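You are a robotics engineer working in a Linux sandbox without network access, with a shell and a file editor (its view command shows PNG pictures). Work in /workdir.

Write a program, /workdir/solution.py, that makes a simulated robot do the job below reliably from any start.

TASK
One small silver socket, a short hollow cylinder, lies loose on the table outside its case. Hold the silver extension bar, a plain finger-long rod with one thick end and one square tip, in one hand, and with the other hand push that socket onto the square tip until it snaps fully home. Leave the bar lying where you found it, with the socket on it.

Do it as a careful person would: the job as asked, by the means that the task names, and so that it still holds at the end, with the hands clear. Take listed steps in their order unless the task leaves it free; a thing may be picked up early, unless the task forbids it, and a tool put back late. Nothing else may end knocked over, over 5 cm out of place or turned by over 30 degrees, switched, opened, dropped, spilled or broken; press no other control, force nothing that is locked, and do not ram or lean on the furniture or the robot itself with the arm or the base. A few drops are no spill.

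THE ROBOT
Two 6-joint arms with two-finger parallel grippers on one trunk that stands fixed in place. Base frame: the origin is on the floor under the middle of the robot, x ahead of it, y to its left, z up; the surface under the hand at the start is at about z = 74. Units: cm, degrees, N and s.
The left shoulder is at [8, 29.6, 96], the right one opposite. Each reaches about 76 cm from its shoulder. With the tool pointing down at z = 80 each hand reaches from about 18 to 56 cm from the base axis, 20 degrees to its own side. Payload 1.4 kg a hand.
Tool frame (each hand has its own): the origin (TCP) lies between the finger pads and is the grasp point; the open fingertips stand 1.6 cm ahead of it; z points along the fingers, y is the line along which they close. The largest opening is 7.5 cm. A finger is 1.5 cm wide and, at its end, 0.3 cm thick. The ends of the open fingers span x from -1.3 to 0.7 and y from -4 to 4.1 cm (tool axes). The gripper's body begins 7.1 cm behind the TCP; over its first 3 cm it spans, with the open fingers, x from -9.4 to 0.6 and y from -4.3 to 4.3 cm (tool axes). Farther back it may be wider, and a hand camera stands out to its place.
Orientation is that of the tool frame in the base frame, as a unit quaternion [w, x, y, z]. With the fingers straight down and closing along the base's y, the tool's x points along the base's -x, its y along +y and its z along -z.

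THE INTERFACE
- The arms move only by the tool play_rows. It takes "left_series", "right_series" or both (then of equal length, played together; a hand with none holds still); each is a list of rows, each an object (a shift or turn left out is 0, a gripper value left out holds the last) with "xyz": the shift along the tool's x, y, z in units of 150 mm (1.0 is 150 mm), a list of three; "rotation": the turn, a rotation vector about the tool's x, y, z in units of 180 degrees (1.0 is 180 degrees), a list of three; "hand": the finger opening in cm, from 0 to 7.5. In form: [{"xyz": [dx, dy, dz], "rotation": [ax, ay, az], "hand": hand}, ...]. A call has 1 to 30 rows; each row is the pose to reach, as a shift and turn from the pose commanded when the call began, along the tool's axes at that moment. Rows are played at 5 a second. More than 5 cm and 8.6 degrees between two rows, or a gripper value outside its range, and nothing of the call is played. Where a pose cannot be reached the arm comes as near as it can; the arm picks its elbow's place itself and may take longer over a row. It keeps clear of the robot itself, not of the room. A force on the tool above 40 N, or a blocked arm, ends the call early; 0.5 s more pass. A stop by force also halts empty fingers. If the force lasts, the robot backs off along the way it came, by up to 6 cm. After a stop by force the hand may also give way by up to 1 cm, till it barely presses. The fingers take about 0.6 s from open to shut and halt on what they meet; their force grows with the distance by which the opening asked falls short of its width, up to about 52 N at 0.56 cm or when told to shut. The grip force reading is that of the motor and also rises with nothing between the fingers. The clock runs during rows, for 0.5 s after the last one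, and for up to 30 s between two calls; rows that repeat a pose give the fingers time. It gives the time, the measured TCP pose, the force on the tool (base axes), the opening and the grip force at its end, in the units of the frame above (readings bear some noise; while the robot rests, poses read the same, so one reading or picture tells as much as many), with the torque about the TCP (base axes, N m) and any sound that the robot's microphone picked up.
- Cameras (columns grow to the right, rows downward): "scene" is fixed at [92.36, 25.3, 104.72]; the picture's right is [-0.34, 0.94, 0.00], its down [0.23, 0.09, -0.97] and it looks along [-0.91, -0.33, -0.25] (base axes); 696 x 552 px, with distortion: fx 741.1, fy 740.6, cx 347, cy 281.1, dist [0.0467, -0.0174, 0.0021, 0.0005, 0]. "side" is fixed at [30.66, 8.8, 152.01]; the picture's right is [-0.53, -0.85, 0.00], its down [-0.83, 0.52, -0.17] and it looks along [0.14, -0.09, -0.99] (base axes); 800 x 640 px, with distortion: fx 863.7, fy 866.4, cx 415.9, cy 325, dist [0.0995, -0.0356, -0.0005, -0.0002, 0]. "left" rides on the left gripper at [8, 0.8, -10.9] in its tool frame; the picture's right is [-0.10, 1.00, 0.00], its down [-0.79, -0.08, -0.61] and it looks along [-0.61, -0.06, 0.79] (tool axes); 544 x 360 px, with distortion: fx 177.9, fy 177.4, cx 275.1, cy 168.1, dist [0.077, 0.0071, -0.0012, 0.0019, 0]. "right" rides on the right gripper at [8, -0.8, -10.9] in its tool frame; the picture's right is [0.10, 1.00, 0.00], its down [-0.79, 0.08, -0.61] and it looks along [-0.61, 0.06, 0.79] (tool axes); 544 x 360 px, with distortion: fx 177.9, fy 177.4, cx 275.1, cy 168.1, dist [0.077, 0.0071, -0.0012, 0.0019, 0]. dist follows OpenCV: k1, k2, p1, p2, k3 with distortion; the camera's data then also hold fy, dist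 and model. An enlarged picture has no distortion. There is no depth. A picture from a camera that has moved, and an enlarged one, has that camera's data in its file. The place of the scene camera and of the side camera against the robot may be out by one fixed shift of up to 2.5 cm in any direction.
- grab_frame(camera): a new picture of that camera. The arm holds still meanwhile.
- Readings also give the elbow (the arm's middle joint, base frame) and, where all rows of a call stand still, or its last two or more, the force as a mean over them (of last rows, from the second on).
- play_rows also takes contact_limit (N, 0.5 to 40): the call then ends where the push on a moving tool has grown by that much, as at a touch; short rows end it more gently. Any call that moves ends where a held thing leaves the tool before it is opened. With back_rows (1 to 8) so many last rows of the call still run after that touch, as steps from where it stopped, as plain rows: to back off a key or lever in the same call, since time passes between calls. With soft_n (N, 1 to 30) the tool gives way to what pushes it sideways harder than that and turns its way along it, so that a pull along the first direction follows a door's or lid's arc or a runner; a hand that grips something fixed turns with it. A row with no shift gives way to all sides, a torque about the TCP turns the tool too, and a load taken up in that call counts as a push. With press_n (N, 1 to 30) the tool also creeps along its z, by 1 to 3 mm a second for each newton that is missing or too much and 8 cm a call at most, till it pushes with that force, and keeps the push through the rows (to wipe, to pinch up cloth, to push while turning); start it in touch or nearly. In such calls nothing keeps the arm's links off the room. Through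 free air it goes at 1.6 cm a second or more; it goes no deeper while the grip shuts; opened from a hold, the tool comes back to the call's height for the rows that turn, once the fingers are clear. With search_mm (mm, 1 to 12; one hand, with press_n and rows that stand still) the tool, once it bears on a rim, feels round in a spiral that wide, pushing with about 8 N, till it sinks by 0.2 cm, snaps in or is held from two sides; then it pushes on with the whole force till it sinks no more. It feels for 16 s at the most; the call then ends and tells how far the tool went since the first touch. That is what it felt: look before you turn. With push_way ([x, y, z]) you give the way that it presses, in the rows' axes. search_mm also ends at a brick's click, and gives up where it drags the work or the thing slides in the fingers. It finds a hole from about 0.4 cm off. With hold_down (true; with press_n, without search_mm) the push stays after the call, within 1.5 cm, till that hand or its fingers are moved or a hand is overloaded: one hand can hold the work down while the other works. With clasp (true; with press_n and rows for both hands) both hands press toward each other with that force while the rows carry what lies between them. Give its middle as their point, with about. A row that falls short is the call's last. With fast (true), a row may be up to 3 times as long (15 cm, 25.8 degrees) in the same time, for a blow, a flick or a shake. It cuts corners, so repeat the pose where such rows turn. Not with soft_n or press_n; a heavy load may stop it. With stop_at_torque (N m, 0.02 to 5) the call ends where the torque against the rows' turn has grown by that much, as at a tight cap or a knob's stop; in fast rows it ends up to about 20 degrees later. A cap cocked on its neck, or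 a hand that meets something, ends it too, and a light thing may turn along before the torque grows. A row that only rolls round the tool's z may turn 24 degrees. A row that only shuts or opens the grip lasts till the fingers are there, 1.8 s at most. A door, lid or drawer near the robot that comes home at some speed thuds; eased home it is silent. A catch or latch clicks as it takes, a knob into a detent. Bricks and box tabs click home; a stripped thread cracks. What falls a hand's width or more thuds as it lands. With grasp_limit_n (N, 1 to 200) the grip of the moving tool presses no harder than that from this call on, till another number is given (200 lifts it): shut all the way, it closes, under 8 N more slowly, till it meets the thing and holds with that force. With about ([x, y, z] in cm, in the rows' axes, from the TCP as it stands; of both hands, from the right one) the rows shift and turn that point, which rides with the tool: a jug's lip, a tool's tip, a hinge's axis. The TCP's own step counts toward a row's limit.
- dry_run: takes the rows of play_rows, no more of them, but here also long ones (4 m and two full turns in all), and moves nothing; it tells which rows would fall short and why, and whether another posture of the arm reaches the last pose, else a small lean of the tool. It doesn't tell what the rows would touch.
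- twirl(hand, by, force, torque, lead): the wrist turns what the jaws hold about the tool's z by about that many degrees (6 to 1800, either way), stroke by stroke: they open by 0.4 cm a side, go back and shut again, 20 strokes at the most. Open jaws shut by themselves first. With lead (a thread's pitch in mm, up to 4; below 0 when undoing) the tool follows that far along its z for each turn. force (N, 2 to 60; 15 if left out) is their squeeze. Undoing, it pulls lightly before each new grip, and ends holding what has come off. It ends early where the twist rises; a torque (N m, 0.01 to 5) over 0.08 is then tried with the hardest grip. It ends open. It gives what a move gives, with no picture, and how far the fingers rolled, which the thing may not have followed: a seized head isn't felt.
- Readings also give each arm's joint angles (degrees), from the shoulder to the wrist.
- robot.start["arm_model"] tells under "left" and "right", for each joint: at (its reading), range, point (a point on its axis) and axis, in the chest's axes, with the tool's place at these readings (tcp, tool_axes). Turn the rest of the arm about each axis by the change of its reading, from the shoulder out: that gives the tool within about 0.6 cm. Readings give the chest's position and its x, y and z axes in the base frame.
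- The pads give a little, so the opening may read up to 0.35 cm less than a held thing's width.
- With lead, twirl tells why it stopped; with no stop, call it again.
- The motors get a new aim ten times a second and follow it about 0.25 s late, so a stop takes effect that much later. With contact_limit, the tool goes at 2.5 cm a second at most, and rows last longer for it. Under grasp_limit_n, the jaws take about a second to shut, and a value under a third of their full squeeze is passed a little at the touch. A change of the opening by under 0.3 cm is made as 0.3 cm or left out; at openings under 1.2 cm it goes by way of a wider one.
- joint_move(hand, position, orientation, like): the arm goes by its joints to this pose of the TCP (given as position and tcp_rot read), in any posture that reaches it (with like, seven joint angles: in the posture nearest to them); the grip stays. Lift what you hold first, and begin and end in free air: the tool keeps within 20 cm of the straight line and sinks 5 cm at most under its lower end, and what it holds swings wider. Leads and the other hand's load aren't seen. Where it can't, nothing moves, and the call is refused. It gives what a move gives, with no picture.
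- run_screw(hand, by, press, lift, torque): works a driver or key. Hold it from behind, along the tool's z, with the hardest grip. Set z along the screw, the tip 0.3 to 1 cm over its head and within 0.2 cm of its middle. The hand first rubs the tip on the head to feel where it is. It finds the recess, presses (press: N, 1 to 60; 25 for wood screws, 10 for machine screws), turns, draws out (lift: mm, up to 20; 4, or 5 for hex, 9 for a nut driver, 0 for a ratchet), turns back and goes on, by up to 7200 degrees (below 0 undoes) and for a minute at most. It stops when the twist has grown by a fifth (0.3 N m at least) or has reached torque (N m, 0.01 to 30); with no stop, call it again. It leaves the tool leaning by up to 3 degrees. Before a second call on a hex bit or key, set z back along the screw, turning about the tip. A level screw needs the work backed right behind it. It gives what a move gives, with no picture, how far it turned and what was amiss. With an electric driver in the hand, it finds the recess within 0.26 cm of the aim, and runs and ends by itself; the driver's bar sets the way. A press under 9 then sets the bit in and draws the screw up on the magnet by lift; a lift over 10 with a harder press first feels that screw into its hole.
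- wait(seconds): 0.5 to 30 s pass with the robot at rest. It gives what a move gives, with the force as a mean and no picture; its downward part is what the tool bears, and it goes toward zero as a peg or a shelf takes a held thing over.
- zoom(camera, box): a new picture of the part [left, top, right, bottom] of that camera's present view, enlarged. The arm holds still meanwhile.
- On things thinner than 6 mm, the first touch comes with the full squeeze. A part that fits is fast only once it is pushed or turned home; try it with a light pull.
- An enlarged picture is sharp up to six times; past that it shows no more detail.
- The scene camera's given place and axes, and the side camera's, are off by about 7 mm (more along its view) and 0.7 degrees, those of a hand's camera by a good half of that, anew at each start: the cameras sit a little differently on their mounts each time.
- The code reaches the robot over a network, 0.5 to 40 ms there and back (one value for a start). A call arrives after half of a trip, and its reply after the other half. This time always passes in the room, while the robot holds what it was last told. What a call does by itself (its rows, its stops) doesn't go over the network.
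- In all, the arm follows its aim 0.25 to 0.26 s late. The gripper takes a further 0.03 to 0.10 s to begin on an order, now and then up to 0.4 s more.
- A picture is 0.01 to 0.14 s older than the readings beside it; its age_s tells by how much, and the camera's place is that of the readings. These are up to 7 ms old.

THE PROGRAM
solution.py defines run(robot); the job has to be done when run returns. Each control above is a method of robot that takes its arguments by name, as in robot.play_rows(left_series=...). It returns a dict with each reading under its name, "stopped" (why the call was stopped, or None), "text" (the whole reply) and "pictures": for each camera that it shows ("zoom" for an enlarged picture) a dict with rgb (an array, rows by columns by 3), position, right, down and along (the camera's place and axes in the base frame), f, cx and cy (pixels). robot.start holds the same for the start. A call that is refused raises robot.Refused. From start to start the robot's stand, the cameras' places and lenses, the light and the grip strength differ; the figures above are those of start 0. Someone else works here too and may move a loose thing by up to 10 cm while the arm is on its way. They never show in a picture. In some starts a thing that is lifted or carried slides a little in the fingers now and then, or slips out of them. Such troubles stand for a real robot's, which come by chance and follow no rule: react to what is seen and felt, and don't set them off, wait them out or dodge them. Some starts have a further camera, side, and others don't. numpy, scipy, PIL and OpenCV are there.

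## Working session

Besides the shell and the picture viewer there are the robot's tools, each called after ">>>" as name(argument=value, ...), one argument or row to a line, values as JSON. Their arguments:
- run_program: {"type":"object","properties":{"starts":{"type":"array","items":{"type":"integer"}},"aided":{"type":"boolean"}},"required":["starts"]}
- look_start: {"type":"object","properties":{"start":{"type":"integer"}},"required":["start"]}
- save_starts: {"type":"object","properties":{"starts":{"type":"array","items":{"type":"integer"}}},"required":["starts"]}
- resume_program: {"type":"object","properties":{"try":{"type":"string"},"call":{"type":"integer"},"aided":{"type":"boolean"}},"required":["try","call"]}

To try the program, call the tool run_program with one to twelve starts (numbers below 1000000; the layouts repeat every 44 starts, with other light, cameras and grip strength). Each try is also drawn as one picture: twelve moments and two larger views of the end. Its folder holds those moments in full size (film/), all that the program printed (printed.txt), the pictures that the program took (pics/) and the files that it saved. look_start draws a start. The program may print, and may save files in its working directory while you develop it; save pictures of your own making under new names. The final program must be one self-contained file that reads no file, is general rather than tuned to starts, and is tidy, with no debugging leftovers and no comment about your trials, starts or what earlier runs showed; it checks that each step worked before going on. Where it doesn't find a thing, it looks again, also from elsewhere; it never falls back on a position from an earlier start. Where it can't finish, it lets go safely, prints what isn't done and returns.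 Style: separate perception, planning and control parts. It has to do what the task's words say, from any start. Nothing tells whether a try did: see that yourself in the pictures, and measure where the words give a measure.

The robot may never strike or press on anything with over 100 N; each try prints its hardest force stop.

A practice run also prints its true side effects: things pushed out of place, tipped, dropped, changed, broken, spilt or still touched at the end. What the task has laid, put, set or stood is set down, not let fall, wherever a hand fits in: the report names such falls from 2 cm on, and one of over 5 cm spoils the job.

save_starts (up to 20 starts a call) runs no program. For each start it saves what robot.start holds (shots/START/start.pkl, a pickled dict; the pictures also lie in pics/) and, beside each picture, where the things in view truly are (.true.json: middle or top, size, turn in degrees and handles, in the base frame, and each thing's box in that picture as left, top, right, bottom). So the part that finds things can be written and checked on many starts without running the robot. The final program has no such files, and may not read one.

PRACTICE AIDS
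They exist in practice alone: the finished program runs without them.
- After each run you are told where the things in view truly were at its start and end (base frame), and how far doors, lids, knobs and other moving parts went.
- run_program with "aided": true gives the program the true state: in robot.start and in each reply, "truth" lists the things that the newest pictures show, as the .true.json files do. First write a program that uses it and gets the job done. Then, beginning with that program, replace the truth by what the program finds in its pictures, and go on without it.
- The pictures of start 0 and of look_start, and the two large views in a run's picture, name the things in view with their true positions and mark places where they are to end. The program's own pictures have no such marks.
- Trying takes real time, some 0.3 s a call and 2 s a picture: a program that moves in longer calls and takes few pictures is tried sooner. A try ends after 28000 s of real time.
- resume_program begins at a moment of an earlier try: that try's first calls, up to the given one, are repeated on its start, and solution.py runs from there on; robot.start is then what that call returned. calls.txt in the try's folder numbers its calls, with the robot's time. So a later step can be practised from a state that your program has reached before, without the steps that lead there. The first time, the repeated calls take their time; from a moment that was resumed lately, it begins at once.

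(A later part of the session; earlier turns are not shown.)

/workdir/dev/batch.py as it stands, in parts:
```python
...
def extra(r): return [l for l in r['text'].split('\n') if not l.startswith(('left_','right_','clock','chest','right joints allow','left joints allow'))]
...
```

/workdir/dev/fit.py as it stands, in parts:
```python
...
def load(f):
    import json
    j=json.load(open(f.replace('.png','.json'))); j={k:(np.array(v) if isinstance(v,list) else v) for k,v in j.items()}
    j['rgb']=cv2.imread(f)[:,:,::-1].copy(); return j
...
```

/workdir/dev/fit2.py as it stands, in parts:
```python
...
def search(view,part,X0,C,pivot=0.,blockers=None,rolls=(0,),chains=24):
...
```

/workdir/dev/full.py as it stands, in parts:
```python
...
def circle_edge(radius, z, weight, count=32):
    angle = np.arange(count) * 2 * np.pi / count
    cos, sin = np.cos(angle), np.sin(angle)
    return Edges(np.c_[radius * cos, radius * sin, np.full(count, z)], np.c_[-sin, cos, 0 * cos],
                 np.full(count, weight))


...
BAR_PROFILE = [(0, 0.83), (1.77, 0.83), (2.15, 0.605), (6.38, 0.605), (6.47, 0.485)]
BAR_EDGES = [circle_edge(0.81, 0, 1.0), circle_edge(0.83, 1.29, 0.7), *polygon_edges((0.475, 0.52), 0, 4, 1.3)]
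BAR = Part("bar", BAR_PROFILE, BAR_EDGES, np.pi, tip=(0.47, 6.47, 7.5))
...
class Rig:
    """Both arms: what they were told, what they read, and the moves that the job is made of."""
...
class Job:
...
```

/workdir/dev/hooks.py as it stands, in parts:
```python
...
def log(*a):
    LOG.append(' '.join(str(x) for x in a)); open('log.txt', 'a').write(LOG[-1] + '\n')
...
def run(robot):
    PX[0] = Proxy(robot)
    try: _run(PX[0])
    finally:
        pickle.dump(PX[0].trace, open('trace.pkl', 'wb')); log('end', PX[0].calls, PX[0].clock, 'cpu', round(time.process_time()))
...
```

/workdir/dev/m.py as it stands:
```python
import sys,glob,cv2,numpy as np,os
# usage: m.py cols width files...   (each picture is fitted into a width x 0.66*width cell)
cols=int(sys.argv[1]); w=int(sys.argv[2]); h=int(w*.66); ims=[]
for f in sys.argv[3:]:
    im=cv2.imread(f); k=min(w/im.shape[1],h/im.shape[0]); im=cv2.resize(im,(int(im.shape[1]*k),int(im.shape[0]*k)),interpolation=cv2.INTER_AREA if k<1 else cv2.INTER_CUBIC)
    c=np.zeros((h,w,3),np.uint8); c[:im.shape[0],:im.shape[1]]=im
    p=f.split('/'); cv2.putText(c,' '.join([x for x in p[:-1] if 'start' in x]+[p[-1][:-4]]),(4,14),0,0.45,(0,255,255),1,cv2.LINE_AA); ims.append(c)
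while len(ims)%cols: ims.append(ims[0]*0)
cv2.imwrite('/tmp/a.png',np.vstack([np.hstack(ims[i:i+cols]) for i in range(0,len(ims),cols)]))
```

```bash
cd /workdir; for s in 11 13 18; do echo == $s; grep -v "^  fit.*fingers" runs/028_start$s/log.txt | cut -c1-170 | tail -9; done; echo == 17; tail -22 runs/028_start17/log.txt | cut -c1-170; for s in 12 14 15 16 19 20 21 22; do echo == $s; grep -E "^  press #|heard|stopp" runs/028_start$s/log.txt | sed 's/trim.*->//; s/  press #[0-9]* F//' | tr '\n' ';' | tr -s ' '; echo; done
```

```text
== 11
  fit #10 bar 0.68 roll 0 d [ 0.19  0.01 -0.12] [-0.  -0.6 -1. ]
  truth #14 t=21.9 [('ext', [53.0, 1.3, 74.7], 0.0, 92), ('10 ', [49.7, -5.0, 74.8], -90.0, 90)]
  fit #14 bar 0.62 roll 0 d [ 0.06  0.06 -0.13] [ 0.1 -0.   0. ]
  truth #23 t=29.4 [('ext', [53.0, 1.3, 74.7], 0.0, 92), ('10 ', [49.7, -5.0, 74.8], -90.0, 90)]
  fit #23 bar 0.64 roll 0 d [-0.06  0.08  0.08] [ 0.1 -0.1  0.2]
  truth #32 t=36.9 [('ext', [53.0, 1.3, 74.7], 0.0, 92), ('10 ', [49.7, -5.0, 74.8], -90.0, 90)]
  fit #32 bar 0.65 roll 0 d [-0.04 -0.04  0.  ] [ 0.1 -0.   0.1]
#34 t=40.7 stopped in row 6 (left hand): the held thing left the tool; the commanded pose is now the measured one ['stopped in row 6 (left hand): the held thing left the 
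end 34 40.7 cpu 5
== 13
  fit #13 bar 0.67 roll 0 d [-0.09  0.05 -0.08] [0.1 0.1 0.3]
  truth #22 t=28.7 [('ext', [53.0, 6.3, 74.7], 0.0, 92), ('10 ', [49.7, 0.0, 74.8], -90.0, 90)]
  fit #22 bar 0.67 roll 0 d [-0.03  0.02  0.01] [0.2 0.1 0.2]
  truth #31 t=36.0 [('ext', [53.0, 6.3, 74.7], 0.0, 92), ('10 ', [49.7, 0.0, 74.8], -90.0, 90)]
  fit #31 bar 0.68 roll 0 d [-0.06  0.02  0.09] [ 0.1 -0.1  0.2]
  truth #34 t=39.7 [('ext', [52.1, 6.5, 76.8], -1.0, 93), ('10 ', [49.7, 0.0, 74.8], -90.0, 90)]
  fit #34 bar 0.71 roll 0 d [-0.05 -0.17  0.19] [ 0.2 -0.1  2.3]
#35 t=41.7 stopped in row 5 (left hand): the held thing left the tool; the commanded pose is now the measured one ['stopped in row 5 (left hand): the held thing left the 
end 35 41.7 cpu 5
== 18
  fit #5 bar 0.39 roll 60 d [ 0.21 -0.45  1.36] [ 0.9 -0.5 -0.6]
  fit #5 bar 0.35 roll 120 d [-0.02 -0.2  -0.25] [2.1 0.2 9.3]
  fit #5 bar 0.47 roll 150 d [-0.03 -0.59  0.84] [ -1.9   8.7 -13.6]
  truth #7 t=14.5 [('ext', [53.0, -3.8, 74.7], 0.0, 92), ('10 ', [49.7, -10.0, 74.8], -90.0, 90)]
  fit #7 bar 0.51 roll 150 d [-2.12 -2.92  1.68] [6.8 9.7 0.9]
  fit #7 bar 0.35 roll 30 d [-1.97 -2.18  0.59] [ 4.7 11.3  3.2]
  truth #13 t=21.9 [('ext', [53.0, -3.8, 74.7], 0.0, 92), ('10 ', [49.7, -10.0, 74.8], -90.0, 90)]
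  fit #13 bar 0.12 roll 75 d [ 1.01  0.91 -0.11] [ 3.8 -0.1  3.5]
end 13 21.9 cpu 5
== 17
 look #81 True [-7.36  6.27  5.03] [-0.4  0.7 -1.5] -> [-9.33  4.35  6.64] [-4.8  1.  -4.1]
  truth #86 t=98.1 [('ext', [34.7, 13.7, 78.6], 29.0, 93), ('10 ', [38.2, 4.8, 78.3], 23.0, 93)]
  truth #87 t=98.1 [('ext', [34.7, 13.7, 78.6], 29.0, 93), ('10 ', [38.2, 4.8, 78.3], 23.0, 93)]
  truth #88 t=98.1 [('ext', [34.7, 13.7, 78.6], 29.0, 93), ('10 ', [38.2, 4.8, 78.3], 23.0, 93)]
  truth #89 t=98.1 [('ext', [34.7, 13.7, 78.6], 29.0, 93), ('10 ', [38.2, 4.8, 78.3], 23.0, 93)]
  fit #86 bar 0.63 roll 0 d [ 0.   -0.   -0.02] [0.1 0.1 0.4]
  fit #86 bar 0.68 roll 0 d [ 0.   -0.   -0.02] [0.1 0.2 0.4]
  fit #88 socket 0.63 roll 0 d [0.   0.   0.03] [-0.2 -0.1 -0.3]
  fit #88 socket 0.63 roll 0 d [ 0.   -0.    0.07] [-0.2 -0.3 -0.6]
  fit #89 bar 0.45 roll 0 d [-0.3  -0.38  0.35] [ 0.5  0.5 -0. ]
  fit #87 socket 0.43 roll 0 d [-0.16  0.31  0.45] [-0.5 -0.7 -0.4]
 look #89 True [-0.14 -0.06  3.68] [ 0.3 -0.2  0.4] -> [-0.48  0.57  4.45] [ 0.3 -0.5  0. ]
  truth #92 t=100.7 [('ext', [34.7, 13.7, 78.6], 29.0, 93), ('10 ', [37.8, 7.7, 78.2], 24.0, 92)]
  truth #93 t=100.7 [('ext', [34.7, 13.7, 78.6], 29.0, 93), ('10 ', [37.8, 7.7, 78.2], 24.0, 92)]
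  fit #92 bar 0.59 roll 0 d [ 0.   -0.    0.01] [ 0.2 -0.   0.1]
  fit #92 bar 0.65 roll 0 d [ 0.01  0.04 -0.33] [-3.9  2.1 -0.4]
  fit #93 socket 0.61 roll 0 d [ 0.   -0.    0.01] [ 0.  -0.1 -0.3]
  fit #93 socket 0.61 roll 0 d [ 0.   -0.01  0.03] [ 0.  -0.1 -0.7]
  fit #93 bar 0.14 roll 0 d [ 0.33 -0.13 -0.17] [-0.1  0.4  0.4]
  fit #92 socket 0.30 roll 0 d [ 0.    0.21 -0.01] [ 0. -0.  0.]
 look #93 False [-0.05 -0.17  1.4 ] [0.  0.1 0.1] -> [-0.69  0.04  1.72] [-1.2 -4.1  0.2]
end 93 100.7 cpu 9
== 12
 [0. 0. 2.5] [-0.67 0.35 0.08] [-7.9 8.5 -1.5]; [0. 0. 2.5] [ 0.54 0.59 -0.14] [-7.8 8.8 -1.1]; [0. 0. 2.5] [ 0.67 0.54 -0.11] [-7.9 8.9 -0.7]; [0. 0. 2.5] [ 0.33 0.44 -0.08] [-8. 8.6 -0.8]; [1.2 1.2 2.5] [-0.12 0.08 -0.2 ] [-8. 8.5 -1.6]; [0. 0. 8.] [-0.09 0.11 -0.97] [ 2. 0.1 -1.5];#88 t=123.9 None ['heard: snap']; [0. 0. 2.5] [-0.05 0.06 -1.16] [ 2.5 -0.3 -0.8]; [ 0. 0. -4.] [ 0.04 0.02 -0.38] [ 1.1 -0.5 -0.7]; [0. 0. 0.] [ 0.07 -0.02 -0.7 ] [ 1.7 -0.4 -0.6];
== 14
 [0. 0. 2.5] [-0.47 0.18 0.27] [-8.6 8.1 -1.7]; [0. 0. 2.5] [0.56 0.33 0.06] [-8.6 8.3 -1.3]; [0. 0. 2.5] [0.22 0.43 0.08] [-8.5 8.4 -1.7]; [1.2 1.2 2.5] [-0.06 0.2 -0.06] [-8.9 8.2 -1.7]; [0. 0. 8.] [-0.07 0.31 -0.77] [ 1.3 -0.3 -1.8];#97 t=127.4 None ['heard: snap']; [0. 0. 2.5] [-0.04 0.23 -0.98] [ 2. -0.5 -1.3]; [ 0. 0. -4.] [ 0. 0.16 -0.22] [ 0.7 -0.7 -1.5]; [0. 0. 0.] [ 0.02 0.14 -0.54] [ 1.2 -0.6 -1.3];
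== 15
 [0. 0. 2.5] [-0.72 0.19 -0.12] [-7.5 8.2 -1.5]; [0. 0. 2.5] [ 0.14 0.53 -0.21] [-7.5 8.6 -1.7]; [1.2 1.2 2.5] [-0.02 0.06 -0.41] [-7.9 8.3 -1.8]; [0. 0. 8.] [-0. 0.16 -1.03] [ 1.6 -0. -1.5];#84 t=108.4 None ['heard: snap']; [0. 0. 2.5] [ 0.05 0.09 -1.2 ] [ 2.4 -0.6 -0.8]; [ 0. 0. -4.] [ 0.07 0.07 -0.35] [ 0.8 -0.7 -1. ]; [0. 0. 0.] [ 0.02 0.04 -0.7 ] [ 1.7 -0.9 -0.9];
== 16
 [0. 0. 2.5] [-0.49 0.27 -0.07] [-7.8 8.7 -1.8]; [0. 0. 2.5] [ 0.33 0.37 -0.21] [-7.4 9. -1.7]; [1.2 1.2 2.5] [ 0.01 0.05 -0.38] [-7.3 8.5 -1.5]; [0. 0. 8.] [ 0.1 0.19 -0.97] [ 1.7 0.2 -1.4];#83 t=107.0 None ['heard: snap']; [0. 0. 2.5] [ 0.03 0.13 -1.2 ] [ 2.4 -0.2 -0.9]; [ 0. 0. -4.] [ 0.03 0.1 -0.33] [ 0.8 -0.4 -1. ]; [0. 0. 0.] [ 0.02 0.09 -0.69] [ 1.6 -0.6 -1. ];
== 19
 [0. 0. 2.5] [-0.66 0.33 -0.06] [-7.2 9.2 -1.5]; [0. 0. 2.5] [ 0.46 0.59 -0.23] [-7.2 9. -1.4]; [0. 0. 2.5] [ 0.61 0.53 -0.24] [-7.3 9.1 -1.2]; [0. 0. 2.5] [ 0.95 0.46 -0.21] [-7.3 9.1 -0.4]; [0. 0. 2.5] [ 0.09 0.37 -0.17] [-7.1 9.1 -1. ]; [0. 0. 2.5] [ 0.52 0.3 -0.2 ] [-7.4 9.2 -0.4]; [1.2 1.2 2.5] [-0.03 -0.08 -0.33] [-7.4 9. -1.2]; [0. 0. 8.] [ 0.05 0. -0.96] [ 1.9 0.5 -0.9];#94 t=128.3 None ['heard: snap']; [0. 0. 2.5] [ 0.04 0.03 -1.12] [ 2.6 -0.1 -0.4]; [ 0. 0. -4.] [ 0.09 -0.06 -0.3 ] [ 1. -0.1 -0.4]; [0. 0. 0.] [ 0.12 -0.1 -0.63] [ 1.7 -0.2 -0.2];
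== 20
 [0. 0. 2.5] [-0.64 0.17 -0.07] [-7.5 8.6 -1.8]; [0. 0. 2.5] [ 0.37 0.46 -0.29] [-7.5 9. -1.6]; [1.2 1.2 2.5] [-0.14 0.02 -0.35] [-7.5 8.7 -2. ]; [0. 0. 8.] [-0.1 0.16 -0.98] [ 2. 0.2 -1.7];#97 t=118.8 None ['heard: snap']; [0. 0. 2.5] [-0.07 0.12 -1.17] [ 2.4 -0.4 -1.2]; [ 0. 0. -4.] [-0.02 0.16 -0.37] [ 0.7 -0.3 -1.2]; [0. 0. 0.] [ 0.01 0.08 -0.72] [ 1.5 -0.2 -1.2];
== 21
 [0. 0. 2.5] [-0.69 0.18 -0.08] [-8.2 8.2 -1.8]; [0. 0. 2.5] [ 0.17 0.43 -0.25] [-8. 8.7 -1.9]; [1.2 1.2 2.5] [-0.15 -0.15 -0.36] [-8.3 7.8 -1.7]; [0. 0. 8.] [-0.11 0.11 -1.05] [ 1.9 0.1 -1.5];#97 t=121.1 None ['heard: snap']; [0. 0. 2.5] [-0.03 -0.05 -1.25] [ 2.2 -0.4 -0.9]; [ 0. 0. -4.] [ 0.06 -0.05 -0.39] [ 0.9 -0.8 -1. ]; [0. 0. 0.] [-0.01 -0.09 -0.75] [ 1.6 -0.7 -1. ];
== 22
 [0. 0. 2.5] [-0.43 0.27 -0.25] [-6.4 9.5 -1.7]; [0. 0. 2.5] [ 0.34 0.5 -0.35] [-6.6 9.5 -1.5]; [1.2 1.2 2.5] [-0.02 -0.08 -0.57] [-6.1 9.4 -1.8]; [0. 0. 8.] [ 0.19 0.02 -1.05] [ 2.3 0.2 -0.6];#95 t=124.7 None ['heard: snap']; [0. 0. 2.5] [ 0.1 0.08 -1.26] [ 2.9 -0.5 -0.3]; [ 0. 0. -4.] [ 0.02 0.08 -0.43] [ 1.2 -0.5 -0.7]; [0. 0. 0.] [ 0.07 0.01 -0.72] [ 1.9 -0.7 -0.5];
```

```bash
cd /workdir; head -12 runs/028_start18/log.txt | cut -c1-140; grep -n -A40 "^line_up" runs/028_start17/log.txt | grep -v truth | head -24 | cut -c1-140; python3 dev/m.py 3 560 runs/028_start18/o00[57].jpg runs/028_start18/o013.jpg runs/028_start17/o08[0179].jpg runs/028_start17/o09[23].jpg
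```

```text
take #1 t=5.0 ['bar']
  truth #3 t=6.9 [('ext', [53.0, -3.8, 74.7], 0.0, 92), ('10 ', [49.7, -10.0, 74.8], -90.0, 90)]
  fit #3 fingers 0.54 roll 0 d [0.27 0.41 0.12] [ 0. -0. -0.]
  truth #4 t=6.9 [('ext', [53.0, -3.8, 74.7], 0.0, 92), ('10 ', [49.7, -10.0, 74.8], -90.0, 90)]
  spots #4 bar [[51.75, -1.5], [57.5, -18.75], [48.5, -8.0]]
  truth #5 t=6.9 [('ext', [53.0, -3.8, 74.7], 0.0, 92), ('10 ', [49.7, -10.0, 74.8], -90.0, 90)]
  fit #5 bar 0.40 roll 0 d [ 0.1   0.33 -1.36] [-6.3 -0.  -1.9]
  fit #5 bar 0.39 roll 60 d [ 0.21 -0.45  1.36] [ 0.9 -0.5 -0.6]
  fit #5 bar 0.35 roll 120 d [-0.02 -0.2  -0.25] [2.1 0.2 9.3]
  fit #5 bar 0.47 roll 150 d [-0.03 -0.59  0.84] [ -1.9   8.7 -13.6]
  truth #7 t=14.5 [('ext', [53.0, -3.8, 74.7], 0.0, 92), ('10 ', [49.7, -10.0, 74.8], -90.0, 90)]
  fit #7 bar 0.51 roll 150 d [-2.12 -2.92  1.68] [6.8 9.7 0.9]
47:line_up #73 t=80.3 []
52-  fit #78 bar 0.68 roll 0 d [ 0.    0.01 -0.08] [ 0.3  0.2 -0.3]
53-  fit #78 bar 0.70 roll 0 d [ 0.    0.01 -0.07] [ 0.3  0.1 -0.5]
54-  fit #80 socket 0.66 roll 0 d [ 0.01  0.   -0.02] [0.1 0.2 0.2]
55-  fit #80 socket 0.66 roll 0 d [ 0.01  0.   -0.02] [0.1 0.3 0.2]
56-  fit #81 bar 0.12 roll 0 d [-0.82  2.39 -0.74] [ 1.9  1.6 -5. ]
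57-  fit #79 socket 0.42 roll 0 d [ 1.57 -1.74  2.15] [-1.1 -4.5 -1. ]
58- look #81 True [-7.36  6.27  5.03] [-0.4  0.7 -1.5] -> [-9.33  4.35  6.64] [-4.8  1.  -4.1]
63-  fit #86 bar 0.63 roll 0 d [ 0.   -0.   -0.02] [0.1 0.1 0.4]
64-  fit #86 bar 0.68 roll 0 d [ 0.   -0.   -0.02] [0.1 0.2 0.4]
65-  fit #88 socket 0.63 roll 0 d [0.   0.   0.03] [-0.2 -0.1 -0.3]
66-  fit #88 socket 0.63 roll 0 d [ 0.   -0.    0.07] [-0.2 -0.3 -0.6]
67-  fit #89 bar 0.45 roll 0 d [-0.3  -0.38  0.35] [ 0.5  0.5 -0. ]
68-  fit #87 socket 0.43 roll 0 d [-0.16  0.31  0.45] [-0.5 -0.7 -0.4]
69- look #89 True [-0.14 -0.06  3.68] [ 0.3 -0.2  0.4] -> [-0.48  0.57  4.45] [ 0.3 -0.5  0. ]
72-  fit #92 bar 0.59 roll 0 d [ 0.   -0.    0.01] [ 0.2 -0.   0.1]
73-  fit #92 bar 0.65 roll 0 d [ 0.01  0.04 -0.33] [-3.9  2.1 -0.4]
74-  fit #93 socket 0.61 roll 0 d [ 0.   -0.    0.01] [ 0.  -0.1 -0.3]
75-  fit #93 socket 0.61 roll 0 d [ 0.   -0.01  0.03] [ 0.  -0.1 -0.7]
76-  fit #93 bar 0.14 roll 0 d [ 0.33 -0.13 -0.17] [-0.1  0.4  0.4]
77-  fit #92 socket 0.30 roll 0 d [ 0.    0.21 -0.01] [ 0. -0.  0.]
78- look #93 False [-0.05 -0.17  1.4 ] [0.  0.1 0.1] -> [-0.69  0.04  1.72] [-1.2 -4.1  0.2]
79-end 93 100.7 cpu 9
```

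View /tmp/a.png

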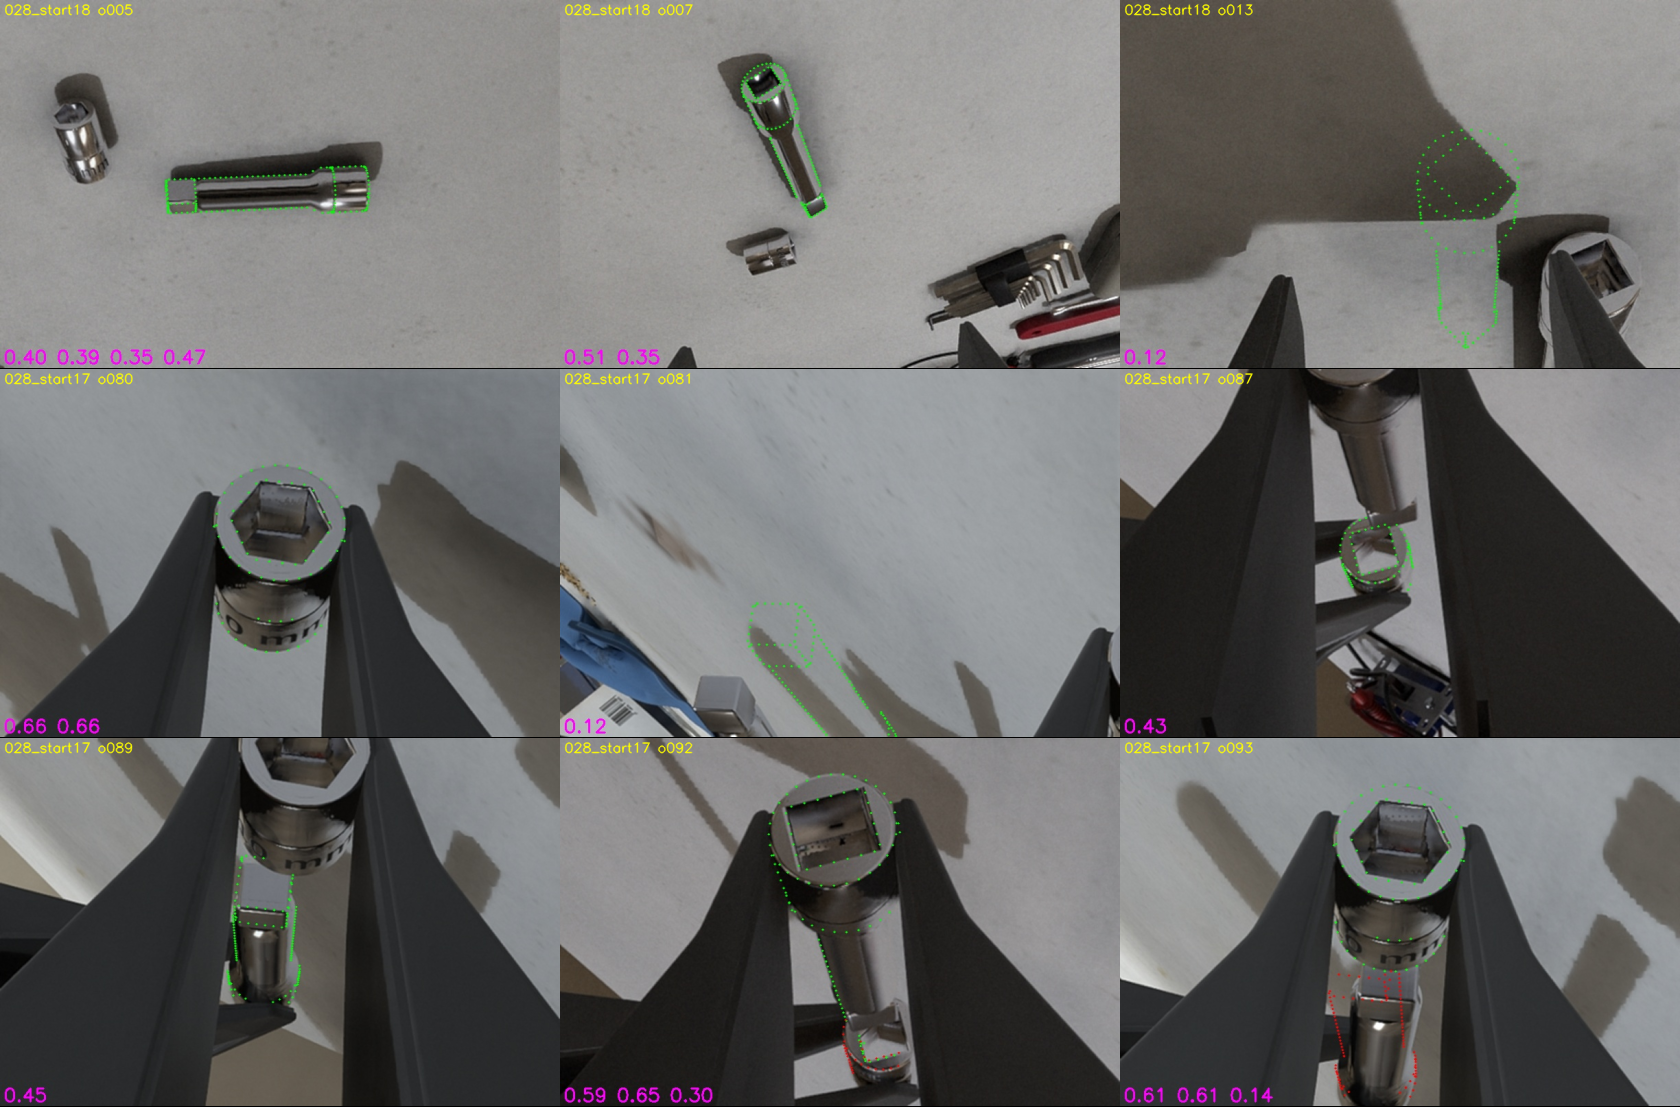

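```bash
cd /workdir; for s in 11 12 13 14 15 16 17 18 19 20 21 22; do echo == $s; python3 - $s <<'E'
import sys,re
L=[l.rstrip() for l in open(f'runs/028_start{sys.argv[1]}/log.txt') if 'truth' not in l]
out=[];mode=None;n=0
for l in L:
    if l.startswith('take'): 
        if out: print(' '.join(out))
        out=[l.split()[-1][2:5]]; mode='t'; last=None
    elif l.startswith('line_up'): print(' '.join(out)); out=[]; mode='l'
    elif l.startswith(('engage','press','let','lay')): mode=None
    elif mode=='t' and l.startswith('  fit') and 'fingers' not in l:
        m=re.match(r'  fit #(\d+) \w+ ([\d.]+) roll \S+ d \[(.*?)\] \[(.*?)\]',l); d=[float(x) for x in m[3].split()]; a=[float(x) for x in m[4].split()]
        s=f'{m[2][1:]}:{sum(x*x for x in d)**.5:.1f}/{sum(x*x for x in a[:2])**.5:.0f}'
        if last==m[1]:
            if float(m[2])>sc: out[-1]=s; sc=float(m[2])
        else: out.append(s); sc=float(m[2])
        last=m[1]
    elif mode=='l' and l.startswith(' look'): print(re.sub(r'\s+',' ',l))
if out: print(' '.join(out))
E
done
```

```text
== 11
bar .49:1.0/8 .51:1.3/5 .68:0.2/1 .62:0.2/0 .64:0.1/0 .65:0.1/0
== 12
bar .50:0.5/2 .56:1.4/1 .64:0.2/1 .62:0.2/0 .65:0.1/0 .63:0.1/0 .67:0.2/1
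soc .40:0.5/1 .40:0.7/2 .56:0.3/3 .53:0.3/2 .48:0.0/1 .55:0.0/1 .71:0.2/0
 look #66 True [-0.11 -9.56 5.03] [0.3 0.7 1.5] -> [ 0.42 -10.25 5.4 ] [ 2.6 2.2 -28.8]
 look #74 True [-7.5 5.57 5.99] [ 0.4 3.7 -1.1] -> [-8.01 6.19 5.87] [ 3.8 0.5 -1. ]
 look #78 True [-0.09 0.15 3.68] [-0.1 0.1 -0.2] -> [-0.19 -0.2 3.47] [ 0. 0.3 -0.8]
 look #81 True [-0.08 0.12 1.62] [-0.1 0.2 -0.2] -> [-0.15 0.07 1.46] [0.2 0.3 0.2]
== 13
bar .41:0.5/18 .57:1.3/3 .68:0.3/0 .67:0.1/0 .67:0.0/0 .68:0.1/0 .71:0.3/0
== 14
bar .56:0.5/5 .56:0.8/2 .66:0.3/1 .72:0.1/0 .72:0.2/0 .72:0.1/0 .75:0.5/1
soc .38:0.1/2 .42:0.8/1 .57:0.5/2 .58:0.1/0 .55:0.1/1 .58:0.1/0 .73:0.2/4
 look #83 True [-6.69 6.42 5.07] [-0.7 0.5 -1.8] -> [-7.11 7.52 5.71] [-1.3 1.5 0.6]
 look #87 True [-0.01 0.16 3.51] [-0.2 0. 0.2] -> [0.02 0.01 3.72] [-0.4 0.3 -0.4]
 look #91 True [-0.08 -0.01 1.66] [-0.8 0.4 -0.9] -> [-0.14 -0.11 1.71] [-0.7 0.3 -0.9]
== 15
bar .51:1.1/4 .58:1.4/0 .68:0.3/0 .67:0.2/0 .70:0.1/0 .69:0.1/0 .70:0.2/0
soc .41:0.1/5 .43:0.4/1 .59:0.1/1 .59:0.1/1 .57:0.2/0 .55:0.0/0 .72:0.1/0
 look #72 True [-7.23 6.13 5.02] [-0.1 1. -1.6] -> [-7.66 6.4 6.15] [-0.5 1.8 -2.9]
 look #76 True [-0.23 0.13 3.51] [-0.2 0.2 -0.7] -> [-0.2 0.31 3.37] [-0.6 0.3 -0.2]
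 look #79 True [-0.12 0.13 1.47] [-0. 0.1 -0.1] -> [-0.11 0.11 1.45] [0. 0.3 0.1]
== 16
bar .55:0.2/1 .61:0.4/2 .71:0.2/1 .70:0.1/0 .71:0.2/0 .69:0.1/0 .74:0.2/1
soc .38:0.1/2 .45:0.9/1 .57:0.2/2 .55:0.3/1 .54:0.1/1 .54:0.0/0 .72:0.1/0
 look #67 True [-7.41 5.96 5.07] [-0.3 0.5 -1.3] -> [-8.54 6.16 6.83] [-3.7 -0.7 -3.6]
 look #75 True [-0.02 -0.03 3.49] [-0.9 0.5 -1. ] -> [0.18 0.23 3.05] [-0.5 0.4 -0.7]
 look #78 True [0.05 0.19 1.51] [0.2 0.2 0.1] -> [0.08 0.13 1.57] [0.4 0.1 0.2]
== 17
bar .40:0.6/22 .56:1.1/2 .67:0.4/0 .64:0.3/0 .68:0.1/0 .69:0.0/0 .70:0.3/0
soc .38:2.1/5 .43:2.7/4 .53:0.8/1 .55:0.2/0 .56:0.2/0 .56:0.0/0 .66:0.2/2
 look #81 True [-7.36 6.27 5.03] [-0.4 0.7 -1.5] -> [-9.33 4.35 6.64] [-4.8 1. -4.1]
 look #89 True [-0.14 -0.06 3.68] [ 0.3 -0.2 0.4] -> [-0.48 0.57 4.45] [ 0.3 -0.5 0. ]
 look #93 False [-0.05 -0.17 1.4 ] [0. 0.1 0.1] -> [-0.69 0.04 1.72] [-1.2 -4.1 0.2]
== 18
bar .47:1.0/9 .51:4.0/12 .12:1.4/4
== 19
bar .51:1.0/3 .51:0.7/3 .72:0.3/1 .69:0.1/0 .70:0.0/0 .70:0.1/0 .70:0.2/0
soc .35:1.1/5 .43:1.1/2 .53:0.1/1 .54:0.3/1 .52:0.0/0 .52:0.1/0 .68:0.1/4
 look #76 True [-7.42 5.72 5.15] [-0.7 0.9 -1. ] -> [-7.32 6.22 6.47] [-0.6 -0.5 -7. ]
 look #80 True [0.06 0.14 3.69] [ 0.2 0.4 -0.4] -> [-0.08 0.05 3.03] [ 0.2 0.4 -0.5]
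 look #85 True [-0.16 0.02 1.48] [0.3 0. 0.3] -> [-0.24 -0.02 1.56] [ 0.4 -0.2 0.7]
== 20
bar .39:0.3/8 .51:1.6/4 .65:0.4/1 .66:0.1/0 .68:0.1/0 .69:0.1/0 .67:0.2/0
soc .44:0.4/2 .43:1.1/0 .60:0.3/4 .54:0.3/1 .54:0.0/1 .59:0.0/0 .66:0.1/1
 look #74 True [-6.01 7.45 4.96] [-0.6 0.7 -0.8] -> [-6.33 7.36 7.02] [ -5.3 1. -32.6]
 look #82 True [-8.17 5.77 6.97] [-4.6 0.9 -4.6] -> [-8.35 5.68 7.38] [-4. 2. -3.3]
 look #87 True [-0.05 0.01 3.74] [-0.8 0.2 -1.1] -> [ 0.24 -0.02 2.98] [-0.8 -0.2 -1.8]
 look #92 True [-0.12 0.01 1.64] [ 0.3 -0. 0.4] -> [-0.16 -0.02 1.57] [ 0.4 -0.1 -0.2]
== 21
bar .46:1.0/5 .57:1.2/1 .64:0.5/0 .69:0.2/0 .69:0.1/0 .70:0.1/0 .66:0.2/0
soc .37:0.3/4 .43:0.6/2 .53:0.4/5 .51:0.1/1 .56:0.0/1 .56:0.1/0 .66:0.2/2
 look #83 True [-7.39 5.71 5.05] [-0.1 0.9 -1.9] -> [-8.38 4.77 6.11] [-2.7 4.9 0.7]
 look #88 True [-0.1 -0.08 3.46] [ 0.3 0.2 -0.3] -> [0.23 0.11 3.58] [ 0.2 0.1 -0.3]
 look #92 True [-0.1 0.07 1.57] [-1. 0.4 -1. ] -> [-0.05 0.17 1.56] [-1.4 0.2 -0.9]
== 22
bar .56:1.2/2 .55:0.8/1 .71:0.2/1 .67:0.1/0 .69:0.2/0 .69:0.1/0 .66:0.2/0
soc .38:0.9/7 .44:3.2/4 .56:0.9/2 .50:0.4/2 .51:0.1/0 .52:0.1/0 .70:0.1/3
 look #74 True [-0.07 -9.64 5.16] [0.2 0.9 1.3] -> [-0.03 -9.73 5.91] [ -2.6 5.1 -33. ]
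 look #82 True [-7.73 5.4 5.77] [-2.3 -0.3 -7.4] -> [-8.82 4.27 7.78] [ -1.7 -2.4 -10.3]
 look #86 True [0.13 0.18 3.55] [ 0.1 0.2 -0.1] -> [-0.09 0.54 2.96] [1.1 0.9 0.7]
 look #90 True [0.04 0.03 1.49] [ 0.2 -0.2 0.1] -> [0. 0. 1.49] [ 0. -0. 0.5]
```

```bash
cd /workdir; python3 - <<'E'
import pickle,numpy as np
from scipy.spatial.transform import Rotation as R
np.set_printoptions(precision=1,suppress=True,linewidth=200)
for s in (18,14):
  for c,r in pickle.load(open(f'runs/028_start{s}/trace.pkl','rb'))[1:10]:
    w,x,y,z=r['left_tcp_rot']; M=R.from_quat([x,y,z,w]).as_matrix()
    print(c,r['left_position'],M[:,2].round(2),M[:,1].round(2),r['left_joint angles'],r['left_width'])
E
grep -n "#[67] \|#1[0-3] " runs/028_start18/log.txt | cut -c1-200; cat runs/028_start18/printed.txt
```

```text
2 [35.62, 0.26, 98.38] [ 0.3 -0.  -0.9] [ 0.  1. -0.] [46.5, 27.6, 0.0, 68.6, 70.0, 104.0, 44.8] 7.5
6 [52.13, 1.8, 83.71] [-0.1 -0.5 -0.9] [ 1.  -0.2 -0. ] [26.5, 72.2, 0.0, 23.7, 76.4, 60.1, -70.4] 7.5
8 [50.42, 1.49, 78.08] [ 0.  -0.5 -0.9] [ 1. -0.  0.] [29.4, 58.8, 0.0, 62.6, 43.5, 67.0, -58.4] 3.99
9 [48.83, 2.34, 75.89] [-0.  -0.4 -0.9] [ 1.   0.  -0.1] [29.6, 61.1, 0.0, 62.9, 45.4, 67.6, -57.4] 4.0
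10 [50.23, 1.36, 76.34] [ 0.  -0.5 -0.9] [ 1. -0.  0.] [29.7, 60.9, 0.0, 62.6, 42.1, 67.4, -58.1] 4.0
11 [50.23, 1.38, 76.26] [ 0.  -0.4 -0.9] [ 1. -0.  0.] [29.7, 61.4, 0.0, 61.7, 42.9, 67.5, -58.2] 4.0
12 [50.18, 1.43, 76.33] [ 0.  -0.4 -0.9] [ 1. -0.  0.] [29.7, 61.2, 0.0, 61.8, 43.0, 67.5, -58.1] 4.0
2 [35.92, 0.14, 98.48] [ 0.3 -0.  -0.9] [ 0.  1. -0.] [46.3, 28.0, 0.0, 67.9, 69.9, 103.9, 44.2] 7.5
6 [52.88, -1.23, 85.31] [-0.  -0.5 -0.8] [ 1.  -0.1  0. ] [29.1, 71.6, 0.0, 21.8, 71.3, 61.6, -61.8] 7.5
8 [53.28, -1.14, 79.48] [-0.  -0.5 -0.8] [ 1.  -0.1  0. ] [28.9, 71.9, 0.0, 34.5, 58.5, 62.0, -60.4] 4.0
9 [53.31, -0.91, 79.24] [-0.  -0.5 -0.9] [ 1. -0. -0.] [28.7, 71.9, 0.0, 34.8, 58.4, 62.3, -60.0] 4.0
10 [52.95, -0.84, 78.32] [-0.  -0.5 -0.9] [ 1. -0. -0.] [28.8, 73.0, 0.0, 34.6, 58.5, 62.2, -60.1] 4.0
11 [52.56, -0.42, 77.62] [-0.1 -0.5 -0.9] [ 1. -0. -0.] [28.6, 73.1, 0.0, 35.9, 58.4, 62.2, -60.2] 4.0
12 [52.77, -0.74, 78.03] [-0.1 -0.5 -0.9] [ 1.  -0.1 -0. ] [28.8, 72.9, 0.0, 35.4, 58.3, 62.2, -60.4] 4.0
13 [52.78, -0.54, 78.01] [-0.1 -0.5 -0.9] [ 1. -0. -0.] [28.6, 73.1, 0.0, 35.1, 58.8, 62.2, -60.2] 4.0
14 [52.69, -0.62, 77.87] [-0.1 -0.5 -0.9] [ 1.  -0.1 -0. ] [28.8, 73.9, 0.0, 33.7, 59.8, 62.2, -60.4] 4.0
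11:  truth #7 t=14.5 [('ext', [53.0, -3.8, 74.7], 0.0, 92), ('10 ', [49.7, -10.0, 74.8], -90.0, 90)]
12:  fit #7 bar 0.51 roll 150 d [-2.12 -2.92  1.68] [6.8 9.7 0.9]
13:  fit #7 bar 0.35 roll 30 d [-1.97 -2.18  0.59] [ 4.7 11.3  3.2]
14:  truth #13 t=21.9 [('ext', [53.0, -3.8, 74.7], 0.0, 92), ('10 ', [49.7, -10.0, 74.8], -90.0, 90)]
15:  fit #13 bar 0.12 roll 75 d [ 1.01  0.91 -0.11] [ 3.8 -0.1  3.5]
Not done: the bar is no longer where it was
```

```bash
cd /workdir; for s in 11 12 13 14 15 16 17 18 19 20 21 22; do python3 - $s <<'E'
import sys,re
prev={};out=[]
for l in open(f'runs/028_start{sys.argv[1]}/log.txt'):
    if l.startswith('line_up'): break
    if 'truth' in l:
        for n,c,y,t in eval(l[l.index('['):]):
            if n in prev and c!=prev[n] and c[2]<75: out.append((l.split()[1],n,prev[n],c,y))
            prev[n]=c
print(sys.argv[1],out)
E
done; cat runs/028_start11/log.txt | tail -2 | cut -c1-400; python3 dev/m.py 4 420 runs/028_start11/film/*1[01]*.png runs/028_start13/film/*1[01]*.png; ls runs/028_start11/film
```

```text
11 []
12 []
13 []
14 []
15 []
16 []
17 []
18 []
19 []
20 []
21 []
22 []
#34 t=40.7 stopped in row 6 (left hand): the held thing left the tool; the commanded pose is now the measured one ['stopped in row 6 (left hand): the held thing left the tool; the commanded pose is now the measured one']
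end 34 40.7 cpu 5
00_0s.png
01_7s.png
02_7s.png
03_14s.png
04_20s.png
05_20s.png
06_26s.png
07_26s.png
08_31s.png
09_37s.png
10_37s.png
11_41s.png
```

```bash
cd /workdir; python3 - <<'E'
import pickle,numpy as np
for s in (11,13):
  for c,r in pickle.load(open(f'runs/028_start{s}/trace.pkl','rb'))[-3:]:
    print(s,c,r['left_position'],r['left_width'],r['left_gripper_force'],list(r.keys())[-4:])
for c,r in pickle.load(open(f'runs/028_start12/trace.pkl','rb'))[-28:-12:2]: print(c,r['left_width'],r['right_width'],r['left_gripper_force'],r['right_gripper_force'])
st=pickle.load(open('shots/11/start.pkl','rb')); print(st['arm_model']['left']['range'])
E
cat > dev/replay.py <<'E'
"""usage: replay.py RUN [extra.py]: runs the present src on the recorded replies of a run (perception test)"""
import sys, pickle, glob, json, re, os, cv2, numpy as np
run_dir = '/workdir/runs/' + sys.argv[1]; start = re.search(r'start(\d+)', run_dir).group(1)
def picture(f):
    j = json.load(open(f[:-4] + '.json')); j['rgb'] = cv2.imread(f)[..., ::-1].copy(); return j
class Replay:
    Refused = RuntimeError
    def __init__(s):
        s.start = pickle.load(open(f'/workdir/shots/{start}/start.pkl', 'rb'))
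        tr = dict(pickle.load(open(run_dir + '/trace.pkl', 'rb'))); zs = iter(sorted(glob.glob(run_dir + '/pics/*zoom.png')))
        n = len(open(run_dir + '/calls.txt').read().strip().split('\n'))
        s.rec = [tr.get(i) or next(zs, None) for i in range(1, n + 1)]; s.i = 0; s.last = s.start
    def play_rows(s, **k):
        if s.i >= len(s.rec): raise SystemExit
        if isinstance(s.rec[s.i], dict): s.last = s.rec[s.i]; s.i += 1
        return {**s.last, 'text': ''}
    def skip(s):
        while s.i < len(s.rec) and isinstance(s.rec[s.i], dict): s.last = s.rec[s.i]; s.i += 1
    def zoom(s, **k):
        s.skip()
        if s.i >= len(s.rec) or s.rec[s.i] is None: raise SystemExit
        s.i += 1; return {**s.last, 'text': '', 'pictures': {'zoom': picture(s.rec[s.i - 1])}}
E
ls runs/028_start12/pics | head -30 | tr '\n' ' '; cat runs/028_start12/pics/$(ls runs/028_start12/pics | grep zoom.json | head -1)
```

```text
11 31 [52.95, 4.61, 75.81] 3.0 0.4 ['right_elbow', "left joints allow a turn about the tool's z of", 'chest position', 'chest axes']
11 33 [52.57, 4.64, 75.81] 1.59 53.4 ['right_elbow', "left joints allow a turn about the tool's z of", 'chest position', 'chest axes']
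11 34 [52.15, 4.92, 77.89] 0.0 40.8 ["left joints allow a turn about the tool's z of", 'chest position', 'chest axes', 'stopped in row 6 (left hand)']
13 32 [53.45, 9.18, 75.94] 1.6 58.1 ['right_elbow', "left joints allow a turn about the tool's z of", 'chest position', 'chest axes']
13 33 [52.59, 9.48, 78.16] 1.6 57.8 ['right_elbow', "left joints allow a turn about the tool's z of", 'chest position', 'chest axes']
13 35 [47.53, 13.9, 79.18] 0.0 44.6 ["left joints allow a turn about the tool's z of", 'chest position', 'chest axes', 'stopped in row 5 (left hand)']
69 1.6 1.53 51.1 51.3
75 1.6 1.53 50.9 51.2
79 1.6 1.53 50.9 50.7
83 1.6 1.53 51.1 51.2
85 1.6 1.53 50.9 51.3
87 1.6 1.53 51.3 50.9
89 1.6 1.53 51.4 50.8
91 1.6 4.05 51.3 0.1
[[-148.0, 173.0], [-88.0, 118.0], [0.0, 0.0], [2.0, 175.0], [-88.0, 88.0], [2.0, 178.0], [-118.0, 118.0]]
000_left.json 000_left.png 000_right.json 000_right.png 000_scene.json 000_scene.png 000_side.json 000_side.png 004_zoom.json 004_zoom.png 005_zoom.json 005_zoom.png 006_zoom.json 006_zoom.png 009_zoom.json 009_zoom.png 014_zoom.json 014_zoom.png 018_zoom.json 018_zoom.png 027_zoom.json 027_zoom.png 038_zoom.json 038_zoom.png 042_zoom.json 042_zoom.png 046_zoom.json 046_zoom.png 047_zoom.json 047_zoom.png {"position": [24.6, 1.01, 106.35], "right": [0.088, 0.9959, 0.0228], "down": [0.5306, -0.0663, 0.8451], "along": [0.8431, -0.0623, -0.5343], "f": 795.0, "cx": 267.1, "cy": 199.7, "age_s": 0.021}
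```

```bash
cd /workdir; python3 - <<'E'
s=open('dev/replay.py').read()
s=s.replace("""        if s.i >= len(s.rec): raise SystemExit
        if isinstance(s.rec[s.i], dict): s.last = s.rec[s.i]; s.i += 1
        return {**s.last, 'text': ''}""","""        s.skip(); return {**s.last, 'text': '', 'stopped': None}""")
s+='''
os.makedirs('/tmp/rp/' + sys.argv[1], exist_ok=True); os.chdir('/tmp/rp/' + sys.argv[1])
for f in glob.glob('*'): os.remove(f)
exec(open('/workdir/dev/full.py').read() + open('/workdir/dev/hooks.py').read())
Rig.settle = lambda *a, **k: None
def _stop(*a, **k): raise SystemExit
Job.engage = _stop
for f in sys.argv[2:]: exec(open(f).read())
run(Replay())
'''
open('dev/replay.py','w').write(s)
E
cat > /tmp/sh.py <<'E'
BAR.__init__("bar", BAR_PROFILE, BAR_EDGES + [circle_edge(0.82, 1.8, 0.6)], np.pi, tip=(0.47, 6.47, 7.5))
E
for s in 17 22; do (python3 dev/replay.py 028_start$s; grep "fit.* bar" /tmp/rp/028_start$s/log.txt | cut -c7- > /tmp/old$s;  python3 dev/replay.py 028_start$s /tmp/sh.py;  grep "fit.* bar" /tmp/rp/028_start$s/log.txt | cut -c7- > /tmp/new$s ) & done; wait; for s in 17 22; do paste <(cut -c1-72 /tmp/old$s | awk '{printf "%-74s\n",$0}') <(cut -c8-72 /tmp/new$s) | tr -s ' ' | column -t -s$'\t'; done
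```

```text
Not done: the parts were lost from sightbash: column: command not found
bash: column: command not found
```

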